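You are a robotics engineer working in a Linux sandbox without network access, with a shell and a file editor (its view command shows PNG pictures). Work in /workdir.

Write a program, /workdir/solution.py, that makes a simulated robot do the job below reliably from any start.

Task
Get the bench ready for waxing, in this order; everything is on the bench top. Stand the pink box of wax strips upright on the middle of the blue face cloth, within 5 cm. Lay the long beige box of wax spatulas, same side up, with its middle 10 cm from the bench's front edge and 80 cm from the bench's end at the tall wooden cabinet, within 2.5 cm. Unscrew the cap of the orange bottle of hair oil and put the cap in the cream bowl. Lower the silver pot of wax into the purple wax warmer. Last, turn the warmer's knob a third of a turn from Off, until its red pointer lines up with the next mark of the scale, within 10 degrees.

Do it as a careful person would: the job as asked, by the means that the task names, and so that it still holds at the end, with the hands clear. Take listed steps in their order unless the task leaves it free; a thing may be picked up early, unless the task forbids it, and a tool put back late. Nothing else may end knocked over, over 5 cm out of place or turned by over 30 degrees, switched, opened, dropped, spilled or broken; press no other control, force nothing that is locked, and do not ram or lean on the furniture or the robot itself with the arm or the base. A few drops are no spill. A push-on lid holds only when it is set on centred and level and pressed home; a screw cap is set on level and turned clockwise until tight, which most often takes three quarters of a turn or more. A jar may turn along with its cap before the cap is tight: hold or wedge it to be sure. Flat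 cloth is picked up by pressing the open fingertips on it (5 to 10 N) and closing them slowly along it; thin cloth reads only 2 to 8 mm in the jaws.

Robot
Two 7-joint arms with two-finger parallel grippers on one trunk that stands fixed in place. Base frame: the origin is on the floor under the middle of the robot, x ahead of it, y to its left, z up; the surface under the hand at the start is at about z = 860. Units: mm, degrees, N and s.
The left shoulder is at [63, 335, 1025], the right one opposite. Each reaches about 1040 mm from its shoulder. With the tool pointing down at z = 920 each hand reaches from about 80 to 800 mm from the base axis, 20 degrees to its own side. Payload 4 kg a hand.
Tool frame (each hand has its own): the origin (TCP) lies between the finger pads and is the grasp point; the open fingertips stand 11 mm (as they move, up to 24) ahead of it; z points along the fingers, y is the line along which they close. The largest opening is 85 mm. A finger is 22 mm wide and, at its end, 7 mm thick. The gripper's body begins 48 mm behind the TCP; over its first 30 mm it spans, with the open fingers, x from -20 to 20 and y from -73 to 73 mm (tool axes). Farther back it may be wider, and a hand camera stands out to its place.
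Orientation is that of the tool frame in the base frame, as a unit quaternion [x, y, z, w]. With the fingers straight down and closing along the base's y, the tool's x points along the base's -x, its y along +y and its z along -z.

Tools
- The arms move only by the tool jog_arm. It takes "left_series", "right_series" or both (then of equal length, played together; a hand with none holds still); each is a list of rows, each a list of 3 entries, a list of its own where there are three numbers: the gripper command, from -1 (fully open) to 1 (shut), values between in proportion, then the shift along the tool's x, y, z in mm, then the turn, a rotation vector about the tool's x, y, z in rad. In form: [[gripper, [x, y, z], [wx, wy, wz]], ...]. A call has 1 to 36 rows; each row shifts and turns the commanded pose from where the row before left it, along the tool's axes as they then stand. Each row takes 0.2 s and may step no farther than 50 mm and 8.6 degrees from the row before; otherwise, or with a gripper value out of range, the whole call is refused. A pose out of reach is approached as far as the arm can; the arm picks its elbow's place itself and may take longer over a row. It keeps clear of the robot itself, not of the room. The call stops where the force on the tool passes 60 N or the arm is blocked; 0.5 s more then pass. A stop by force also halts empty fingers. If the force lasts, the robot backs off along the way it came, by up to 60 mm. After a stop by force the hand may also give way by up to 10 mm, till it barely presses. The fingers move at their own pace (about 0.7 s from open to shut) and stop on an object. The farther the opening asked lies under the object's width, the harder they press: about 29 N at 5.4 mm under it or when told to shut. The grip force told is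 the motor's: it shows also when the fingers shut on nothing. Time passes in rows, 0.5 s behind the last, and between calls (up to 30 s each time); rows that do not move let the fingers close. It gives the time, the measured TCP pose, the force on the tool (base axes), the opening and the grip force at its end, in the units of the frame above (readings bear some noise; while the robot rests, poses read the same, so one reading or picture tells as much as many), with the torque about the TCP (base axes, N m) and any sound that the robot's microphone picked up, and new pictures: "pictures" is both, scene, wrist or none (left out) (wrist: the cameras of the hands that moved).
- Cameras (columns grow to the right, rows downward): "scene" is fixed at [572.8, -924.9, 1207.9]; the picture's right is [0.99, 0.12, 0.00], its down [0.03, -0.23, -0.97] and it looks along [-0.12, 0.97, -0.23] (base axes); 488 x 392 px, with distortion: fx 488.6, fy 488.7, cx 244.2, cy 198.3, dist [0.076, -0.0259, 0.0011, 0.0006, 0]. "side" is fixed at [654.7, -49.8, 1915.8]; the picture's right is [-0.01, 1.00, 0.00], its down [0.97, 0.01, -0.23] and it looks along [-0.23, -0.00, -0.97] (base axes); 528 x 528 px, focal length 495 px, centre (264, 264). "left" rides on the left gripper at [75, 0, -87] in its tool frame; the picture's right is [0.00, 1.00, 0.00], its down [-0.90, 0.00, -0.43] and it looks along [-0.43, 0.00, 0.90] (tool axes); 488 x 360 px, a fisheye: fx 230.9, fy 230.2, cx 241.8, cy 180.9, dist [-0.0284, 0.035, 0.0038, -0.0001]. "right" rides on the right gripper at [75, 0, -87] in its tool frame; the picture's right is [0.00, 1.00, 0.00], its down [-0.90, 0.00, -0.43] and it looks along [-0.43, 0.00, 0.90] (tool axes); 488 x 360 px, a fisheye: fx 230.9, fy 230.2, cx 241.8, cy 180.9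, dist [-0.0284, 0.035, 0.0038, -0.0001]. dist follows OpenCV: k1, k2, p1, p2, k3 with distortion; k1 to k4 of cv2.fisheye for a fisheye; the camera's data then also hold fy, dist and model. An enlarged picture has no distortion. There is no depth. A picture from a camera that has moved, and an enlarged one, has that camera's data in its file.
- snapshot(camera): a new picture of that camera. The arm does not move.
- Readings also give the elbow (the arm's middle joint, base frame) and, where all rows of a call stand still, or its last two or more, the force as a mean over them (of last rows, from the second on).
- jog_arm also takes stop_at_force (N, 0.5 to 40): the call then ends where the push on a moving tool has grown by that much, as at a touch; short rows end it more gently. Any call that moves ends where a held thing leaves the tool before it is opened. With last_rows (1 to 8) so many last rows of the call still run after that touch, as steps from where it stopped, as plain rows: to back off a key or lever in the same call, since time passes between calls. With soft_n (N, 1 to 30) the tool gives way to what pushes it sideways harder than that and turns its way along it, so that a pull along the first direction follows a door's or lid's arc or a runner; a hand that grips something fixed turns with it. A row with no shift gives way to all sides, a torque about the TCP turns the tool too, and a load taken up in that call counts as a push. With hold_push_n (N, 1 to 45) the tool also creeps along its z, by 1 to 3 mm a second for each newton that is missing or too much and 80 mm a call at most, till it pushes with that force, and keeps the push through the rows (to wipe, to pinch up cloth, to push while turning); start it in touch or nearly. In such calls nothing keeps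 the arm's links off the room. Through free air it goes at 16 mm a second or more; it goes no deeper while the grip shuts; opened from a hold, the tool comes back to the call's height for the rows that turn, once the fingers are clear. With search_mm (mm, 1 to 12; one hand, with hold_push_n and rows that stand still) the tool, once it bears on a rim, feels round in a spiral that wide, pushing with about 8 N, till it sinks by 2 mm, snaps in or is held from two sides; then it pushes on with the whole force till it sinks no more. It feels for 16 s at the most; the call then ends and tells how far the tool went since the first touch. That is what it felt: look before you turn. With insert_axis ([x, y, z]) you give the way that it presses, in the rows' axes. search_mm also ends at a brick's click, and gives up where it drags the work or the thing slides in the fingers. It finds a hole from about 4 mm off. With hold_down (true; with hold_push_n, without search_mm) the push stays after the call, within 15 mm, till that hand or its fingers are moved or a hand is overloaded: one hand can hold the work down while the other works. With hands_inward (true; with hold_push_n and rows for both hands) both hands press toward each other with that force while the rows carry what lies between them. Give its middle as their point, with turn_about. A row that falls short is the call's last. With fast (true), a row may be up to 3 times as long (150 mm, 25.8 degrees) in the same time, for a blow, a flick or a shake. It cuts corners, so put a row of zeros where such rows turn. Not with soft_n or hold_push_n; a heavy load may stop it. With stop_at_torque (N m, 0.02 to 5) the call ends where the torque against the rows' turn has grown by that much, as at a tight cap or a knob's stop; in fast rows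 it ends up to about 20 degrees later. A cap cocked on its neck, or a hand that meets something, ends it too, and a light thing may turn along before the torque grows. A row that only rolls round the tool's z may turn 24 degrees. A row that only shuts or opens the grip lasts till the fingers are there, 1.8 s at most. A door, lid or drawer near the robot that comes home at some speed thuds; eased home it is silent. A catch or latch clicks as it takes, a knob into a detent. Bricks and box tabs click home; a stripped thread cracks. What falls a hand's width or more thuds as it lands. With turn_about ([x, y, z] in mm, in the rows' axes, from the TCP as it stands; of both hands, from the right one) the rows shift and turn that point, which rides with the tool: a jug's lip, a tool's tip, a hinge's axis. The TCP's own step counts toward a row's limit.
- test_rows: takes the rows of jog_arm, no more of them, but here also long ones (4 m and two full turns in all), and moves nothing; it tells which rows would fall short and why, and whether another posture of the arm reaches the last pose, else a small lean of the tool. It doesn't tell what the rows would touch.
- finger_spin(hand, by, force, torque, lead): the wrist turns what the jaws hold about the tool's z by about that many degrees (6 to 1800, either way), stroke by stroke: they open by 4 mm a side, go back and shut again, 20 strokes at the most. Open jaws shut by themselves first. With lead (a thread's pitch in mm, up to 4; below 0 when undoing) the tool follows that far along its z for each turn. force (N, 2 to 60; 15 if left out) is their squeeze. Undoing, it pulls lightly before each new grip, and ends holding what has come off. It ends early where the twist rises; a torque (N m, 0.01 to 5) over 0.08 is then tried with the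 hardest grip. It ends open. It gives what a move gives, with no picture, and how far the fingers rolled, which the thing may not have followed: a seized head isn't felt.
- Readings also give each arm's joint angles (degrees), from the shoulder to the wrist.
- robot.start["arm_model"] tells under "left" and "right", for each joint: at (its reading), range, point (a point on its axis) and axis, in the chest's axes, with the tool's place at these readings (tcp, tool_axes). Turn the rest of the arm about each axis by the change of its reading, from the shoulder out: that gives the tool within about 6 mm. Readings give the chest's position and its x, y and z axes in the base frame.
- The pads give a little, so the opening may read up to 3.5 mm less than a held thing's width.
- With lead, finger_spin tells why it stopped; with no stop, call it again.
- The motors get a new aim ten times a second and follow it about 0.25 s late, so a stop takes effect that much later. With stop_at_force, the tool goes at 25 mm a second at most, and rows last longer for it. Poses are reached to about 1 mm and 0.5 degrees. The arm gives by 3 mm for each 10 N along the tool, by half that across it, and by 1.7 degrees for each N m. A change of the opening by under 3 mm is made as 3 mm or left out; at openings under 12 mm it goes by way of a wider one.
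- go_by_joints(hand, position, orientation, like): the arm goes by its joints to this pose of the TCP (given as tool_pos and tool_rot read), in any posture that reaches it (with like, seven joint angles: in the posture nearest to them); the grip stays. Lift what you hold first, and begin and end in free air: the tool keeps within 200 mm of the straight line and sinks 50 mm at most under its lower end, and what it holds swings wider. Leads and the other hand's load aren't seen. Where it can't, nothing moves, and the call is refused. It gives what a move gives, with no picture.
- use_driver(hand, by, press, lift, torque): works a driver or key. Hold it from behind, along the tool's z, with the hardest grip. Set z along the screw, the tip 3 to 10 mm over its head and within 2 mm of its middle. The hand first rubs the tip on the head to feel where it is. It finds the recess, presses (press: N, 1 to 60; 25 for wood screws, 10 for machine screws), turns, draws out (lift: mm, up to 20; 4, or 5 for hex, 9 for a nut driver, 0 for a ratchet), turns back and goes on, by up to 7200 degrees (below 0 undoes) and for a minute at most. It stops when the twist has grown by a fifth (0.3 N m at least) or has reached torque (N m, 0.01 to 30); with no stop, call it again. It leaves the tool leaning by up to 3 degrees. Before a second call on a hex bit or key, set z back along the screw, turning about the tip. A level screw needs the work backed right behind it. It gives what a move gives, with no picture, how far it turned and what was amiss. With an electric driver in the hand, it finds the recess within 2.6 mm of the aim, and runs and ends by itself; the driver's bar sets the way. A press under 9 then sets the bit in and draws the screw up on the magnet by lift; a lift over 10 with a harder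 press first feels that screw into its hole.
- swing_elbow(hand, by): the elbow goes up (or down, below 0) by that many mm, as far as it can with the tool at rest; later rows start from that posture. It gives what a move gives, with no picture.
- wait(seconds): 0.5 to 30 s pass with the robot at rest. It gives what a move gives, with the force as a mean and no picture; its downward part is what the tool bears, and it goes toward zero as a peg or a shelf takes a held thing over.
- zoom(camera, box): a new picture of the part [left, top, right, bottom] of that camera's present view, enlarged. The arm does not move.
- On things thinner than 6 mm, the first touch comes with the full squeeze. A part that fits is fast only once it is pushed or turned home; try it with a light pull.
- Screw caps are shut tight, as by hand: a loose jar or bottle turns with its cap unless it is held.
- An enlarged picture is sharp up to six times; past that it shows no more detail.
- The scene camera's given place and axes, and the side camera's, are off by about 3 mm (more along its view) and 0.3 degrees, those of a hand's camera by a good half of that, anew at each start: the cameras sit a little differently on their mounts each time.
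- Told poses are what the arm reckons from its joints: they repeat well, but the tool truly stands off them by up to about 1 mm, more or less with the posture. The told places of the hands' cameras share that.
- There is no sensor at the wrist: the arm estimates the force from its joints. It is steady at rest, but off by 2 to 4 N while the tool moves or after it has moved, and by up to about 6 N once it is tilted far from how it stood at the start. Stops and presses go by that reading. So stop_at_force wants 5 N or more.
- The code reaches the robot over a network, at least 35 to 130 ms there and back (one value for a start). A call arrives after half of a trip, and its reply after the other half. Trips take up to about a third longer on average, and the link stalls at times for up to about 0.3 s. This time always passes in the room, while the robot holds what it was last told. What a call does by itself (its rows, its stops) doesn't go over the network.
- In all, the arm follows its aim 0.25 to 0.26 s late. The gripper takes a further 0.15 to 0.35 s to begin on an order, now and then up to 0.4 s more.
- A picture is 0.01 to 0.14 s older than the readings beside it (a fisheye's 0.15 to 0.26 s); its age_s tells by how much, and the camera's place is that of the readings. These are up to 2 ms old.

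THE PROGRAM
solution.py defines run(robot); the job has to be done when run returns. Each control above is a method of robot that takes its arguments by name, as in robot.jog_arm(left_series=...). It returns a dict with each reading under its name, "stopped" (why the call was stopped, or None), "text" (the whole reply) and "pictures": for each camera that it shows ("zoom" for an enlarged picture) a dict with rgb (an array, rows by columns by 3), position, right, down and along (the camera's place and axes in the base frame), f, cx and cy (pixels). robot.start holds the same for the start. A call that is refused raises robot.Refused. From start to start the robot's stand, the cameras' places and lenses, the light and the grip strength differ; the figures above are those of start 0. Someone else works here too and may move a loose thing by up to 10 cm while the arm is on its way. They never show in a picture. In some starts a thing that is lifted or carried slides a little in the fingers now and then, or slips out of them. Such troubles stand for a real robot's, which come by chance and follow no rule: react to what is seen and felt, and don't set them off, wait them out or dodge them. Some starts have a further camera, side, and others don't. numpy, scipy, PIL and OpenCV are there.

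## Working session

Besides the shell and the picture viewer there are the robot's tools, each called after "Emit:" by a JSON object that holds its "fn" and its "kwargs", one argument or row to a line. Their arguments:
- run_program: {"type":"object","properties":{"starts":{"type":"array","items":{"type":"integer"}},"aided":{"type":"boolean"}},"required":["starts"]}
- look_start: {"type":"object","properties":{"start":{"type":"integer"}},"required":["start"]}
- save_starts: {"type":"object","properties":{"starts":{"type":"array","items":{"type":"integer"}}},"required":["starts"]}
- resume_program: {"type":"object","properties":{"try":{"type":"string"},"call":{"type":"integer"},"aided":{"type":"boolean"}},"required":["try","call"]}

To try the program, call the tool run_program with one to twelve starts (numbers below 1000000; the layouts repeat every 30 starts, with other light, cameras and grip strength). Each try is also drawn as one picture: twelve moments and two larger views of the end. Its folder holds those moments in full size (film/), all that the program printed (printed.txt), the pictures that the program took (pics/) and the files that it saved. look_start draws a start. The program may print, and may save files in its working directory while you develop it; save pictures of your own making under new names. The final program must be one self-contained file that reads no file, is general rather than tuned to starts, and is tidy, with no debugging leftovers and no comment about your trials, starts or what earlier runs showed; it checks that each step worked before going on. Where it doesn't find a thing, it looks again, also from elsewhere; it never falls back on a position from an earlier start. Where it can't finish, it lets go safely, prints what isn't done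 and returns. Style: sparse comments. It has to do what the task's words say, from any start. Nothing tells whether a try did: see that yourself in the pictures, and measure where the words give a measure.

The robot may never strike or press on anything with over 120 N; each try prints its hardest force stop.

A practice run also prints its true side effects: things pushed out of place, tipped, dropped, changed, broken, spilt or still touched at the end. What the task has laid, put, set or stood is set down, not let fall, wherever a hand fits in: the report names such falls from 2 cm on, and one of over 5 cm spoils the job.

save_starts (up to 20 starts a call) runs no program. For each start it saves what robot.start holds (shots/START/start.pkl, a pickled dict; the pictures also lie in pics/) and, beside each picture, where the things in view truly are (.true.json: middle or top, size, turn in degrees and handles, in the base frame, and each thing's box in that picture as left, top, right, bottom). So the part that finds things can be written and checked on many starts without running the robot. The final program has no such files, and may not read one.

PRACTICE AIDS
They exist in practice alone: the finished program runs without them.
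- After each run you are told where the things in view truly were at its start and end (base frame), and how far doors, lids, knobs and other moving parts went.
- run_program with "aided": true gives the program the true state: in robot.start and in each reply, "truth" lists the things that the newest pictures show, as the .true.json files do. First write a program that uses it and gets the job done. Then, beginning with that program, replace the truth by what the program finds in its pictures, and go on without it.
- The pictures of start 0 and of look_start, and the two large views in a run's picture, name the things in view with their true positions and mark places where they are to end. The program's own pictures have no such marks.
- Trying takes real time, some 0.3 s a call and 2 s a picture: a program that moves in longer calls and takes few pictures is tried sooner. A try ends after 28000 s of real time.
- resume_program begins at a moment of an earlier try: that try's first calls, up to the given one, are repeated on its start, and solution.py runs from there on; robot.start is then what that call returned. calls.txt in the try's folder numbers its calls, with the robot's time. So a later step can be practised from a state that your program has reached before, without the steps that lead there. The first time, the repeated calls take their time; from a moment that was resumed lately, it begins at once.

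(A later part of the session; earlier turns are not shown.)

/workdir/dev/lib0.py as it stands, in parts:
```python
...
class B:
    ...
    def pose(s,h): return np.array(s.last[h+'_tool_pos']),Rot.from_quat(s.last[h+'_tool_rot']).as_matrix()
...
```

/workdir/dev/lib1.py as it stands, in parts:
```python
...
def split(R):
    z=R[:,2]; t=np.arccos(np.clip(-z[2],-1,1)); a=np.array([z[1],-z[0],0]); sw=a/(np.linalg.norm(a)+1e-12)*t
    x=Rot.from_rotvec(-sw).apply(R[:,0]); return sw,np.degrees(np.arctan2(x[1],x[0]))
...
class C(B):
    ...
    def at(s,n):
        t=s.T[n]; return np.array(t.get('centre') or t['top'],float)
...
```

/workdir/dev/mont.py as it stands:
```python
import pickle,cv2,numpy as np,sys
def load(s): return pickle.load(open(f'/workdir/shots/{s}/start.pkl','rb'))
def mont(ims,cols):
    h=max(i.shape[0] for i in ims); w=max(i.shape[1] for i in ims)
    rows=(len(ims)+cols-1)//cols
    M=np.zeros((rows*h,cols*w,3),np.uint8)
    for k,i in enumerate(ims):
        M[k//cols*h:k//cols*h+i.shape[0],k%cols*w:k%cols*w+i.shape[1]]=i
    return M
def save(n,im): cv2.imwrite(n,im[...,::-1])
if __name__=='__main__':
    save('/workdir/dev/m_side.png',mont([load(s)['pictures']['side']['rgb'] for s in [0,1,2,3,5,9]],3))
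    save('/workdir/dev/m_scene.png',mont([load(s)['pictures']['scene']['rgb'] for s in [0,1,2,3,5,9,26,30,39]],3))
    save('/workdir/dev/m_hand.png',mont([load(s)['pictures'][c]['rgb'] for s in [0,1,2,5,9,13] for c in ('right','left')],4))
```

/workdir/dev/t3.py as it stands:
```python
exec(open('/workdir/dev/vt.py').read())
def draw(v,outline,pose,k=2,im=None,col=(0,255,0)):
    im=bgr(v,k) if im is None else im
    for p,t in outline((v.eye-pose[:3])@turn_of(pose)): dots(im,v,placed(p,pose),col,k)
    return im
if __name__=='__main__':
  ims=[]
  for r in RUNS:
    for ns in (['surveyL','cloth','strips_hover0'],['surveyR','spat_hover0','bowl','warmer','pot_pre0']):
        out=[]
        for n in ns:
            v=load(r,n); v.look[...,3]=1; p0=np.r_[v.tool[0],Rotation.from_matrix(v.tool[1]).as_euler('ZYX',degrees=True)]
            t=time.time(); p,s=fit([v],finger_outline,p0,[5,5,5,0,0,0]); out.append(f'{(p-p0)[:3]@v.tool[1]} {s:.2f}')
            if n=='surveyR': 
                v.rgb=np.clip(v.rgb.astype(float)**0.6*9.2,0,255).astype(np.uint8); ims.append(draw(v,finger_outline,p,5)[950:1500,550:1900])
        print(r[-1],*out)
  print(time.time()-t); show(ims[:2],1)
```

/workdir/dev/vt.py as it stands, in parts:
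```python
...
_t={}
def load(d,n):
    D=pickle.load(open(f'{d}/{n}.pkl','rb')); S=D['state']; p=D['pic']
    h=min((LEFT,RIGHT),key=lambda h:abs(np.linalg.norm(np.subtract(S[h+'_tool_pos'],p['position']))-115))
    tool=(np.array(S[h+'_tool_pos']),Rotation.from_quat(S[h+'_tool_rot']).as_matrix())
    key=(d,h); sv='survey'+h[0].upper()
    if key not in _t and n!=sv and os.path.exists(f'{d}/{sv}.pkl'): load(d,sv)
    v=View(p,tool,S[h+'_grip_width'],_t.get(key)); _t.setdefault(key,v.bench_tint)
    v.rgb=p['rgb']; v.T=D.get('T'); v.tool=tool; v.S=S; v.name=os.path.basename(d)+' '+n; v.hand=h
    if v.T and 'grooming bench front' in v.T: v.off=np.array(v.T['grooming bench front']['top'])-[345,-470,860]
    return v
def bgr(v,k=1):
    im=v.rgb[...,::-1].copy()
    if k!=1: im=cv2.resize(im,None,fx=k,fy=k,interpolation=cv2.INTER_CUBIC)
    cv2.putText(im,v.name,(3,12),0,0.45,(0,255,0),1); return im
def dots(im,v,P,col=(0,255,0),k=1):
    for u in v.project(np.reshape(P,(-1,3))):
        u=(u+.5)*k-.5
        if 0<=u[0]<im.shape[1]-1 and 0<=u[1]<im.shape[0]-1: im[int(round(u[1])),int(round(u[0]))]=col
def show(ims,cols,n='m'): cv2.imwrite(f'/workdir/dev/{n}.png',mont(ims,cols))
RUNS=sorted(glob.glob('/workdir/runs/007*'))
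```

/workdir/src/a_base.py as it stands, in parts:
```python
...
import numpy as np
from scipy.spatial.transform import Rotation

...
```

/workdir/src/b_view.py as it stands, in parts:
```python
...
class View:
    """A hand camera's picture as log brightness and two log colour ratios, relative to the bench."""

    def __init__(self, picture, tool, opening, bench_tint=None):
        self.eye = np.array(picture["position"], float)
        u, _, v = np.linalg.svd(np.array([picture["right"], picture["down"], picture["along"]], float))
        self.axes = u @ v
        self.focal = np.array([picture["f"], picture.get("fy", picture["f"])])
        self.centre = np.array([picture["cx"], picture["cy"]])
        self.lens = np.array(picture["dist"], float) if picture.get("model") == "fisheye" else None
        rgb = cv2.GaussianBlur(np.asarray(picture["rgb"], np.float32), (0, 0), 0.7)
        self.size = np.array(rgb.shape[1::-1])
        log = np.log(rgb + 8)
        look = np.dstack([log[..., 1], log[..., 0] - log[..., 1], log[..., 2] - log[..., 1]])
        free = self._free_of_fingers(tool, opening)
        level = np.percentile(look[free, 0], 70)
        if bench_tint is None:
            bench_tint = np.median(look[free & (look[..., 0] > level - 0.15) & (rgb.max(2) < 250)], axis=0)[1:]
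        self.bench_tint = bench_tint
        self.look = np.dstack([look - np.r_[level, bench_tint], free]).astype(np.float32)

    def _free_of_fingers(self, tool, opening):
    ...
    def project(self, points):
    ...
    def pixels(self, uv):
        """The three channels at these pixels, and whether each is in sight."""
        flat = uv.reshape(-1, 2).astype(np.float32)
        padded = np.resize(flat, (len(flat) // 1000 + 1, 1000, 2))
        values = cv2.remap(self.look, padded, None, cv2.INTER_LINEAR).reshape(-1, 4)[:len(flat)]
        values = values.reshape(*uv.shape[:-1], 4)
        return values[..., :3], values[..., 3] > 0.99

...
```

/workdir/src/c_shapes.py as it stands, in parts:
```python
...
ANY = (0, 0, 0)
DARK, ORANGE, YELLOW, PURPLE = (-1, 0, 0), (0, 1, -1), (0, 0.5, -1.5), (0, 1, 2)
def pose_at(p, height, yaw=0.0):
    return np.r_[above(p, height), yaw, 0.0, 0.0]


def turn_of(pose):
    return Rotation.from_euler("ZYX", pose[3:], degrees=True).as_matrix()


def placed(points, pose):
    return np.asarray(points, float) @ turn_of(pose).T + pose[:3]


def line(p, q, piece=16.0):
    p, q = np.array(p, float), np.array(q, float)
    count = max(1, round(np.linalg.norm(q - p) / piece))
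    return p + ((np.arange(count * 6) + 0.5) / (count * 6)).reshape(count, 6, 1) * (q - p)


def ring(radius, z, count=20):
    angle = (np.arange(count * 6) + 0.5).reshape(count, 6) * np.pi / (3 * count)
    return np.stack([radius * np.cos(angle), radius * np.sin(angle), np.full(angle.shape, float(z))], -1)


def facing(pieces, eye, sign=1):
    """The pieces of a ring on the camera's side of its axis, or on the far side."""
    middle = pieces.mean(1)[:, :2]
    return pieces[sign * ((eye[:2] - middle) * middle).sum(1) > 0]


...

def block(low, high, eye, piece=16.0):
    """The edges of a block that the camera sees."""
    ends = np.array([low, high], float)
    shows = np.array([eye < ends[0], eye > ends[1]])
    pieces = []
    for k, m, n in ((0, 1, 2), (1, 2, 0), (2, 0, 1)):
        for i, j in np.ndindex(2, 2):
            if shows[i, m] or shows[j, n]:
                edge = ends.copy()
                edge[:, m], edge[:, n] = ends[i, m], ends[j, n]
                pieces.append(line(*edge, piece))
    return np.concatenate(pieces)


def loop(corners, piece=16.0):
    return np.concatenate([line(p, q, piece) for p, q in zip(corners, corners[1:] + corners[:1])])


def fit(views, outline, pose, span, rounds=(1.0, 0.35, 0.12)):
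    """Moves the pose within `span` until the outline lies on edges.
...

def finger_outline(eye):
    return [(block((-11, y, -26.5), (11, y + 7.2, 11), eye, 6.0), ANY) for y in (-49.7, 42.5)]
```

View /workdir/dev/m.png

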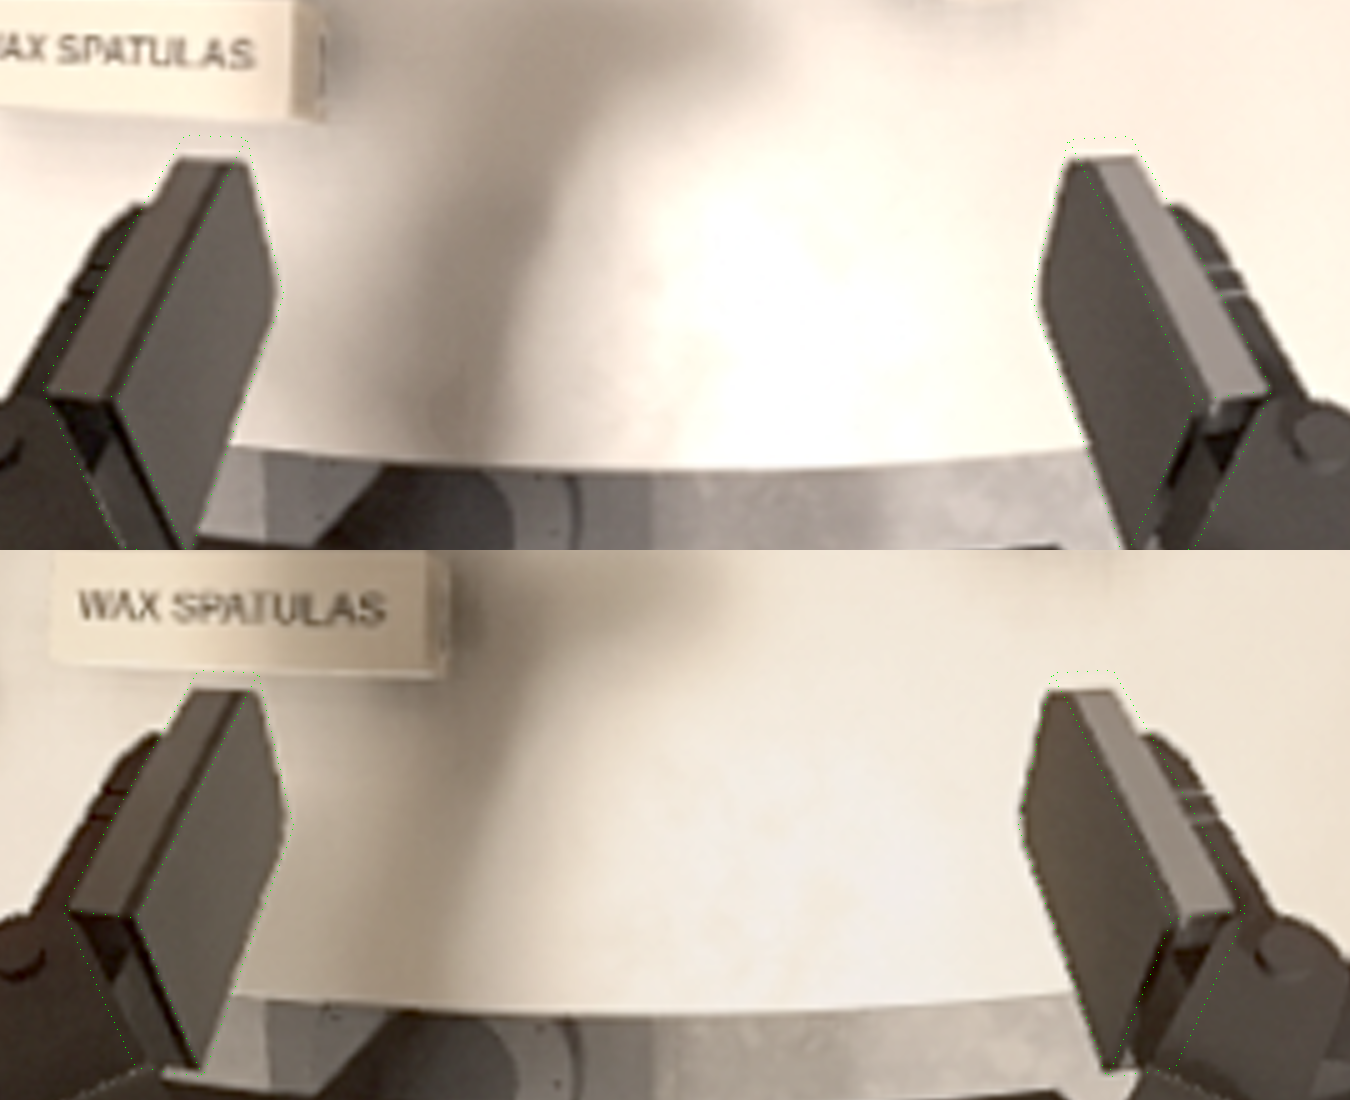

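```bash
cd /workdir; cat > dev/t4.py <<'E'
exec(open('/workdir/dev/t3.py').read().split("if __name__")[0])
V=[]
for s in range(40):
    S=pickle.load(open(f'/workdir/shots/{s}/start.pkl','rb'))
    for h in (LEFT,RIGHT):
        tool=(np.array(S[h+'_tool_pos']),Rotation.from_quat(S[h+'_tool_rot']).as_matrix())
        v=View(S['pictures'][h],tool,85); v.look[...,3]=1; v.tool=tool; v.rgb=S['pictures'][h]['rgb']; V.append(v)
# mean picture rectified on the plane x=11 of the tool, and on y=42.5
ims=[]
for P in (lambda a,b:np.stack([0*a+11,b*1+45,a*1-8],-1),lambda a,b:np.stack([b,0*a+42.5,a-8],-1)):
    a,b=np.meshgrid(np.arange(-300,300)/10,np.arange(-200,200)/10); acc=0
    for v in V:
        for sg in (1,-1):
            Q=P(a,b)*[1,sg,1]; acc=acc+np.exp(v.at(v.tool[0]+Q@v.tool[1].T)[0][...,0]*.6)
    im=cv2.cvtColor(np.clip(acc/160*240,0,255).astype(np.uint8),cv2.COLOR_GRAY2BGR); im[::50,::50]=(0,0,255); im[200,::10]=(0,255,0); im[::10,380]=(0,255,0); ims.append(im)
show(ims,2)
def mk(zt,zb,y0,y1,hw):
    def o(eye):
        out=[]
        for s in (1,-1):
            A,B,C,D,E,F=(hw,s*y1,zb),(hw,s*y1,zt),(hw,s*y0,zt),(-hw,s*y0,zt),(-hw,s*y0,zb),(hw,s*y0,zb)
            out+=[(line(p,q,4.),ANY) for p,q in((B,C),(C,D),(D,E),(A,B),(A,F))]
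        return out
    return o
for g in [(11,-26.5,42.5,49.7,11),(9,-26.5,42.5,49.7,11),(9,-28.5,42.5,49.7,11),(9,-26.5,42.7,50,11),(11,-24.5,42.7,50,11),(10,-25.5,42.7,50,11),(10,-25.5,42.7,50,12),(10,-25.5,42.7,49,11)]:
    R=[]
    for v in V[::2]:
        p0=np.r_[v.tool[0],Rotation.from_matrix(v.tool[1]).as_euler('ZYX',degrees=True)]
        p,s=fit([v],mk(*g),p0,[6,6,6,0,0,0]); R.append([*((p-p0)[:3]@v.tool[1]),s])
    R=np.array(R); print(g,R.mean(0),R.std(0),round(R[:,3].mean(),4))
E
python3 dev/t4.py
```

```text
(11, -26.5, 42.5, 49.7, 11) [-0.2  -0.29 -1.82  0.83] [1.19 1.09 1.96 0.01] 0.8339
(9, -26.5, 42.5, 49.7, 11) [-0.14 -0.3   0.81  0.86] [1.21 1.12 1.72 0.01] 0.858
(9, -28.5, 42.5, 49.7, 11) [-0.2  -0.3   0.22  0.83] [1.17 1.09 1.95 0.01] 0.8339
(9, -26.5, 42.7, 50, 11) [-0.54 -0.3   1.25  0.86] [1.21 1.13 1.72 0.01] 0.8602
(11, -24.5, 42.7, 50, 11) [-0.52 -0.3  -0.77  0.86] [1.22 1.11 1.76 0.01] 0.8601
(10, -25.5, 42.7, 50, 11) [-0.53 -0.3   0.26  0.86] [1.23 1.11 1.76 0.01] 0.8603
(10, -25.5, 42.7, 50, 12) [ 0.8  -0.32 -0.19  0.77] [1.75 1.08 1.8  0.02] 0.7704
(10, -25.5, 42.7, 49, 11) [ 0.24 -0.29 -0.39  0.86] [1.18 1.1  1.72 0.01] 0.8584
```

View /workdir/dev/m.png

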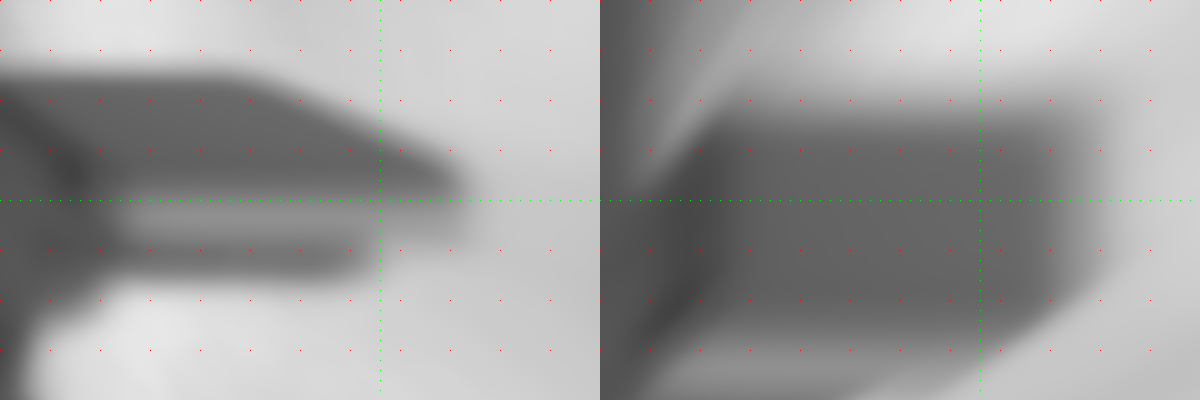

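```bash
cd /workdir; python3 - <<'E'
s=open('src/c_shapes.py').read()
a=s.index('def facing('); b=s.index('def block(')
s=s[:a]+'''def silhouette(profile, eye, count=20):
    """The outline of a convex turned shape, given as (radius, z) pairs."""
    points = np.concatenate([ring(r, z, 10).reshape(-1, 3) for r, z in profile])
    ahead = points.mean(0) - eye
    right = np.cross(ahead, [0.01, 0.02, 1])
    right /= np.linalg.norm(right)
    up = np.cross(right, ahead) / np.linalg.norm(ahead)
    depth = np.maximum((points - eye) @ ahead / (ahead @ ahead), 0.1)
    flat = np.stack([(points - eye) @ right, (points - eye) @ up], -1) / depth[:, None]
    hull = ConvexHull(flat).vertices
    hull = np.r_[hull, hull[0]]
    length = np.r_[0, np.cumsum(np.linalg.norm(np.diff(flat[hull], axis=0), axis=1))]
    steps = np.linspace(0, length[-1], count * 6, endpoint=False)
    return np.stack([np.interp(steps, length, points[hull, k]) for k in range(3)], -1).reshape(count, 6, 3)


def inside(pieces, radius, eye):
    """Those pieces below an opening at z = 0 that show through it."""
    middle = pieces.mean(1)
    crossing = middle + (eye - middle) * (middle[:, 2:] / (middle[:, 2:] - max(eye[2], 1.0)))
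    return pieces[np.linalg.norm(crossing[:, :2], axis=1) < radius - 1.5]


'''+s[b:]
a=s.index('def finger_outline')
s=s[:a]+'''def finger_outline(eye):
    corners = np.array([(11, 49.7, -25.5), (11, 42.6, -25.5), (11, 49.7, 10), (11, 42.6, 10), (-11, 42.6, 10),
                        (-11, 42.6, -25.5)])
    return [(line(corners[i] * (1, s, 1), corners[j] * (1, s, 1), 4.0), ANY)
            for s in (-1, 1) for i, j in ((0, 1), (0, 2), (2, 3), (3, 4), (4, 5))]


def camera_shift(picture, tool):
    """How far a hand camera stands off its told place, in tool axes, from the fully open fingers."""
    told = np.r_[tool[0], Rotation.from_matrix(tool[1]).as_euler("ZYX", degrees=True)]
    seen, strength = fit([View(picture)], finger_outline, told, [6, 6, 7, 0, 0, 0])
    return (told - seen)[:3] @ tool[1] if strength > 0.7 else np.zeros(3)


'''
open('src/c_shapes.py','w').write(s)
s=open('src/a_base.py').read()
s=s.replace("from scipy.spatial.transform","from scipy.spatial import ConvexHull\nfrom scipy.spatial.transform")
open('src/a_base.py','w').write(s)
s=open('src/b_view.py').read()
s=s.replace("def __init__(self, picture, tool, opening, bench_tint=None):\n        self.eye = np.array(picture[\"position\"], float)","def __init__(self, picture, tool=None, opening=85.0, shift=None, bench_tint=None):\n        self.eye = np.array(picture[\"position\"], float) + (0 if shift is None else tool[1] @ shift)")
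s=s.replace("free = self._free_of_fingers(tool, opening)","free = np.ones(rgb.shape[:2], bool) if tool is None else self._free_of_fingers(tool, opening)")
open('src/b_view.py','w').write(s)
s=open('dev/vt.py').read()
s=s.replace("    v=View(p,tool,S[h+'_grip_width'],_t.get(key)); _t.setdefault(key,v.bench_tint)","    if key not in _s: _s[key]=camera_shift(p,tool) if CAL else np.zeros(3)\n    v=View(p,tool,S[h+'_grip_width'],_s[key],_t.get(key)); _t.setdefault(key,v.bench_tint)")
s=s.replace("_t={}","_t={}; _s={}; CAL=True").replace("[a-c]_*","[a-d]_*")
s+='''def draw(v,outline,pose,k=2,im=None,col=(0,255,0)):
    im=bgr(v,k) if im is None else im
    for p,t in outline((v.eye-pose[:3])@turn_of(pose)): dots(im,v,placed(p,pose),col,k)
    return im
def crop(im,v,P,k,half=200):
    u=(v.project(P[:3])*k).astype(int); im=cv2.copyMakeBorder(im,half,half,half,half,0); u=np.clip(u,0,[im.shape[1]-2*half,im.shape[0]-2*half])
    im=im[u[1]:u[1]+2*half,u[0]:u[0]+2*half].copy(); cv2.putText(im,v.name[4:],(3,12),0,0.45,(0,255,0),1); return im
'''
open('dev/vt.py','w').write(s)
E
cat > dev/t5.py <<'E'
exec(open('/workdir/dev/vt.py').read())
from scipy.optimize import minimize
def strength(v,parts,pose):
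    out=[]
    for pts,t in parts:
        if not len(pts): continue
        uv=v.project(placed(pts,pose)); al=np.gradient(uv,axis=1); n=al[...,::-1]*[1,-1]/(np.linalg.norm(al,axis=-1,keepdims=True)+1e-9)
        k=2.5 if v.lens is None else 1.3
        a,s1=v.pixels(uv+k*n); b,s2=v.pixels(uv-k*n); c=(a-b).mean(1); ok=(s1&s2).all(1)
        e=np.maximum(c@np.array(t),0) if any(t) else np.linalg.norm(c*[1,3,3],axis=-1)
        out+=list((e/(e+.15))[ok])
    return np.mean(out) if out else 0
def opt(V,P,mk,x0,step=2):
    x0=np.array(x0,float)
    f=lambda x:-np.mean([strength(v,mk(x,(v.eye-p[:3])@turn_of(p)),p) for v,p in zip(V,P)])
    r=minimize(f,x0,method='Nelder-Mead',options=dict(initial_simplex=np.vstack([x0,x0+step*np.eye(len(x0))]),maxfev=120*len(x0),xatol=.1,fatol=1e-4)); print(r.x,round(-f(x0),3),'->',round(-r.fun,3)); return r.x
def data(names,p,h,runs=RUNS):
    V=[load(r,n) for r in runs for n in names]; return V,[pose_at(v.off+[*p,0],h) for v in V]
if __name__=='__main__':
    V,P=data(['warmer_z','pot_pre0','surveyR','surveyL'],(800,-40),101,RUNS[1::2])
    print('well'); opt(V,P,lambda x,e:[(ring(x[0],x[1]),ANY)],[55.5,0])
    print('floor'); opt(V[::4],P[::4],lambda x,e:[(inside(ring(x[0],-41),55.5,e),ANY)],[55.5])
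    print('body'); x=opt(V,P,lambda x,e:[(silhouette([(x[0],-101),(x[1],-85),(x[2],-55),(x[3],-25),(x[4],-7),(x[5],0)],e,30),PURPLE)],[70,78,80,78,73,68])
    ims=[crop(draw(v,lambda e:[(silhouette([(x[0],-101),(x[1],-85),(x[2],-55),(x[3],-25),(x[4],-7),(x[5],0)],e,30),PURPLE),(ring(55.5,0),ANY)],p,k),v,p-[0,0,30,0,0,0],k,240) for v,p,k in zip(V[:3],P,(1,4,5))]
    V,P=data(['knob_pre_z','pot_pre0','knob_high','pot_held'],(800,-40),101,RUNS[1::2])
    print('panel'); opt(V,P,lambda x,e:[(loop([(x[0],x[1],x[2]),(x[0],-x[1],x[2]),(x[0],-x[1],x[3]),(x[0],x[1],x[3])]),ANY)],[-86,35,-95,-32])
    V,P=data(['pot_pre0_z','pot_in','surveyR','strips_hover0'],(549,0),58,RUNS[1::2])
    print('rim'); opt(V,P,lambda x,e:[(ring(x[0],x[1]),YELLOW)],[48,0],1)
    print('wax'); opt(V,P,lambda x,e:[(inside(ring(x[0],x[1]),48,e),ANY)],[44,-18],1)
    print('potbody'); opt(V,P,lambda x,e:[(silhouette([(x[0],-58),(x[1],0)],e),ANY)],[47,50],1)
    V,P=data(['bottle_above','hold_pre0','spat_set','cap_held_z'],(480,-320),165,RUNS[::2])
    print('cap'); opt(V,P,lambda x,e:[(silhouette([(x[0],-20),(x[0],-1.5),(x[1],0)],e,10),ORANGE)],[14.5,13.5],1)
    print('body'); opt(V,P,lambda x,e:[(silhouette([(x[0],-165),(x[1],-160),(x[1],-55),(x[2],-42),(x[3],-30)],e),ORANGE)],[17,19,17,12],1)
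    V,P=data(['bowl','bottle_above','surveyR','bowl_held'],(450,-450),46,RUNS[1::2])
    print('bowl'); opt(V,P,lambda x,e:[(silhouette([(x[0],-46),(x[1],-25),(x[2],-2)],e),ANY)],[25,40,46.5],1)
    print('bowlrim'); opt(V,P,lambda x,e:[(ring(x[0],x[1]),ANY)],[46,-1],1)
    show(ims,3)
E
time python3 dev/t5.py
```

```text
well
[55.45  0.97] 0.754 -> 0.758
floor
[53.74] 0.637 -> 0.767
body
[75.7  78.63 68.47 73.56 74.21 72.05] 0.57 -> 0.663
panel
[-77.11  37.09 -99.1  -31.93] 0.639 -> 0.732
rim
[47.63  0.65] 0.741 -> 0.748
wax
[ 45.43 -18.74] 0.701 -> 0.751
potbody
[46.67 48.22] 0.632 -> 0.732
cap
[12.58 13.59] 0.54 -> 0.576
body
[16.34 18.19 16.38 14.72] 0.484 -> 0.53
bowl
[23.12 42.11 46.84] 0.616 -> 0.623
bowlrim
[47.36 -5.61] 0.602 -> 0.625
real	0m4.570s
user	0m5.334s
sys	0m0.236s
```

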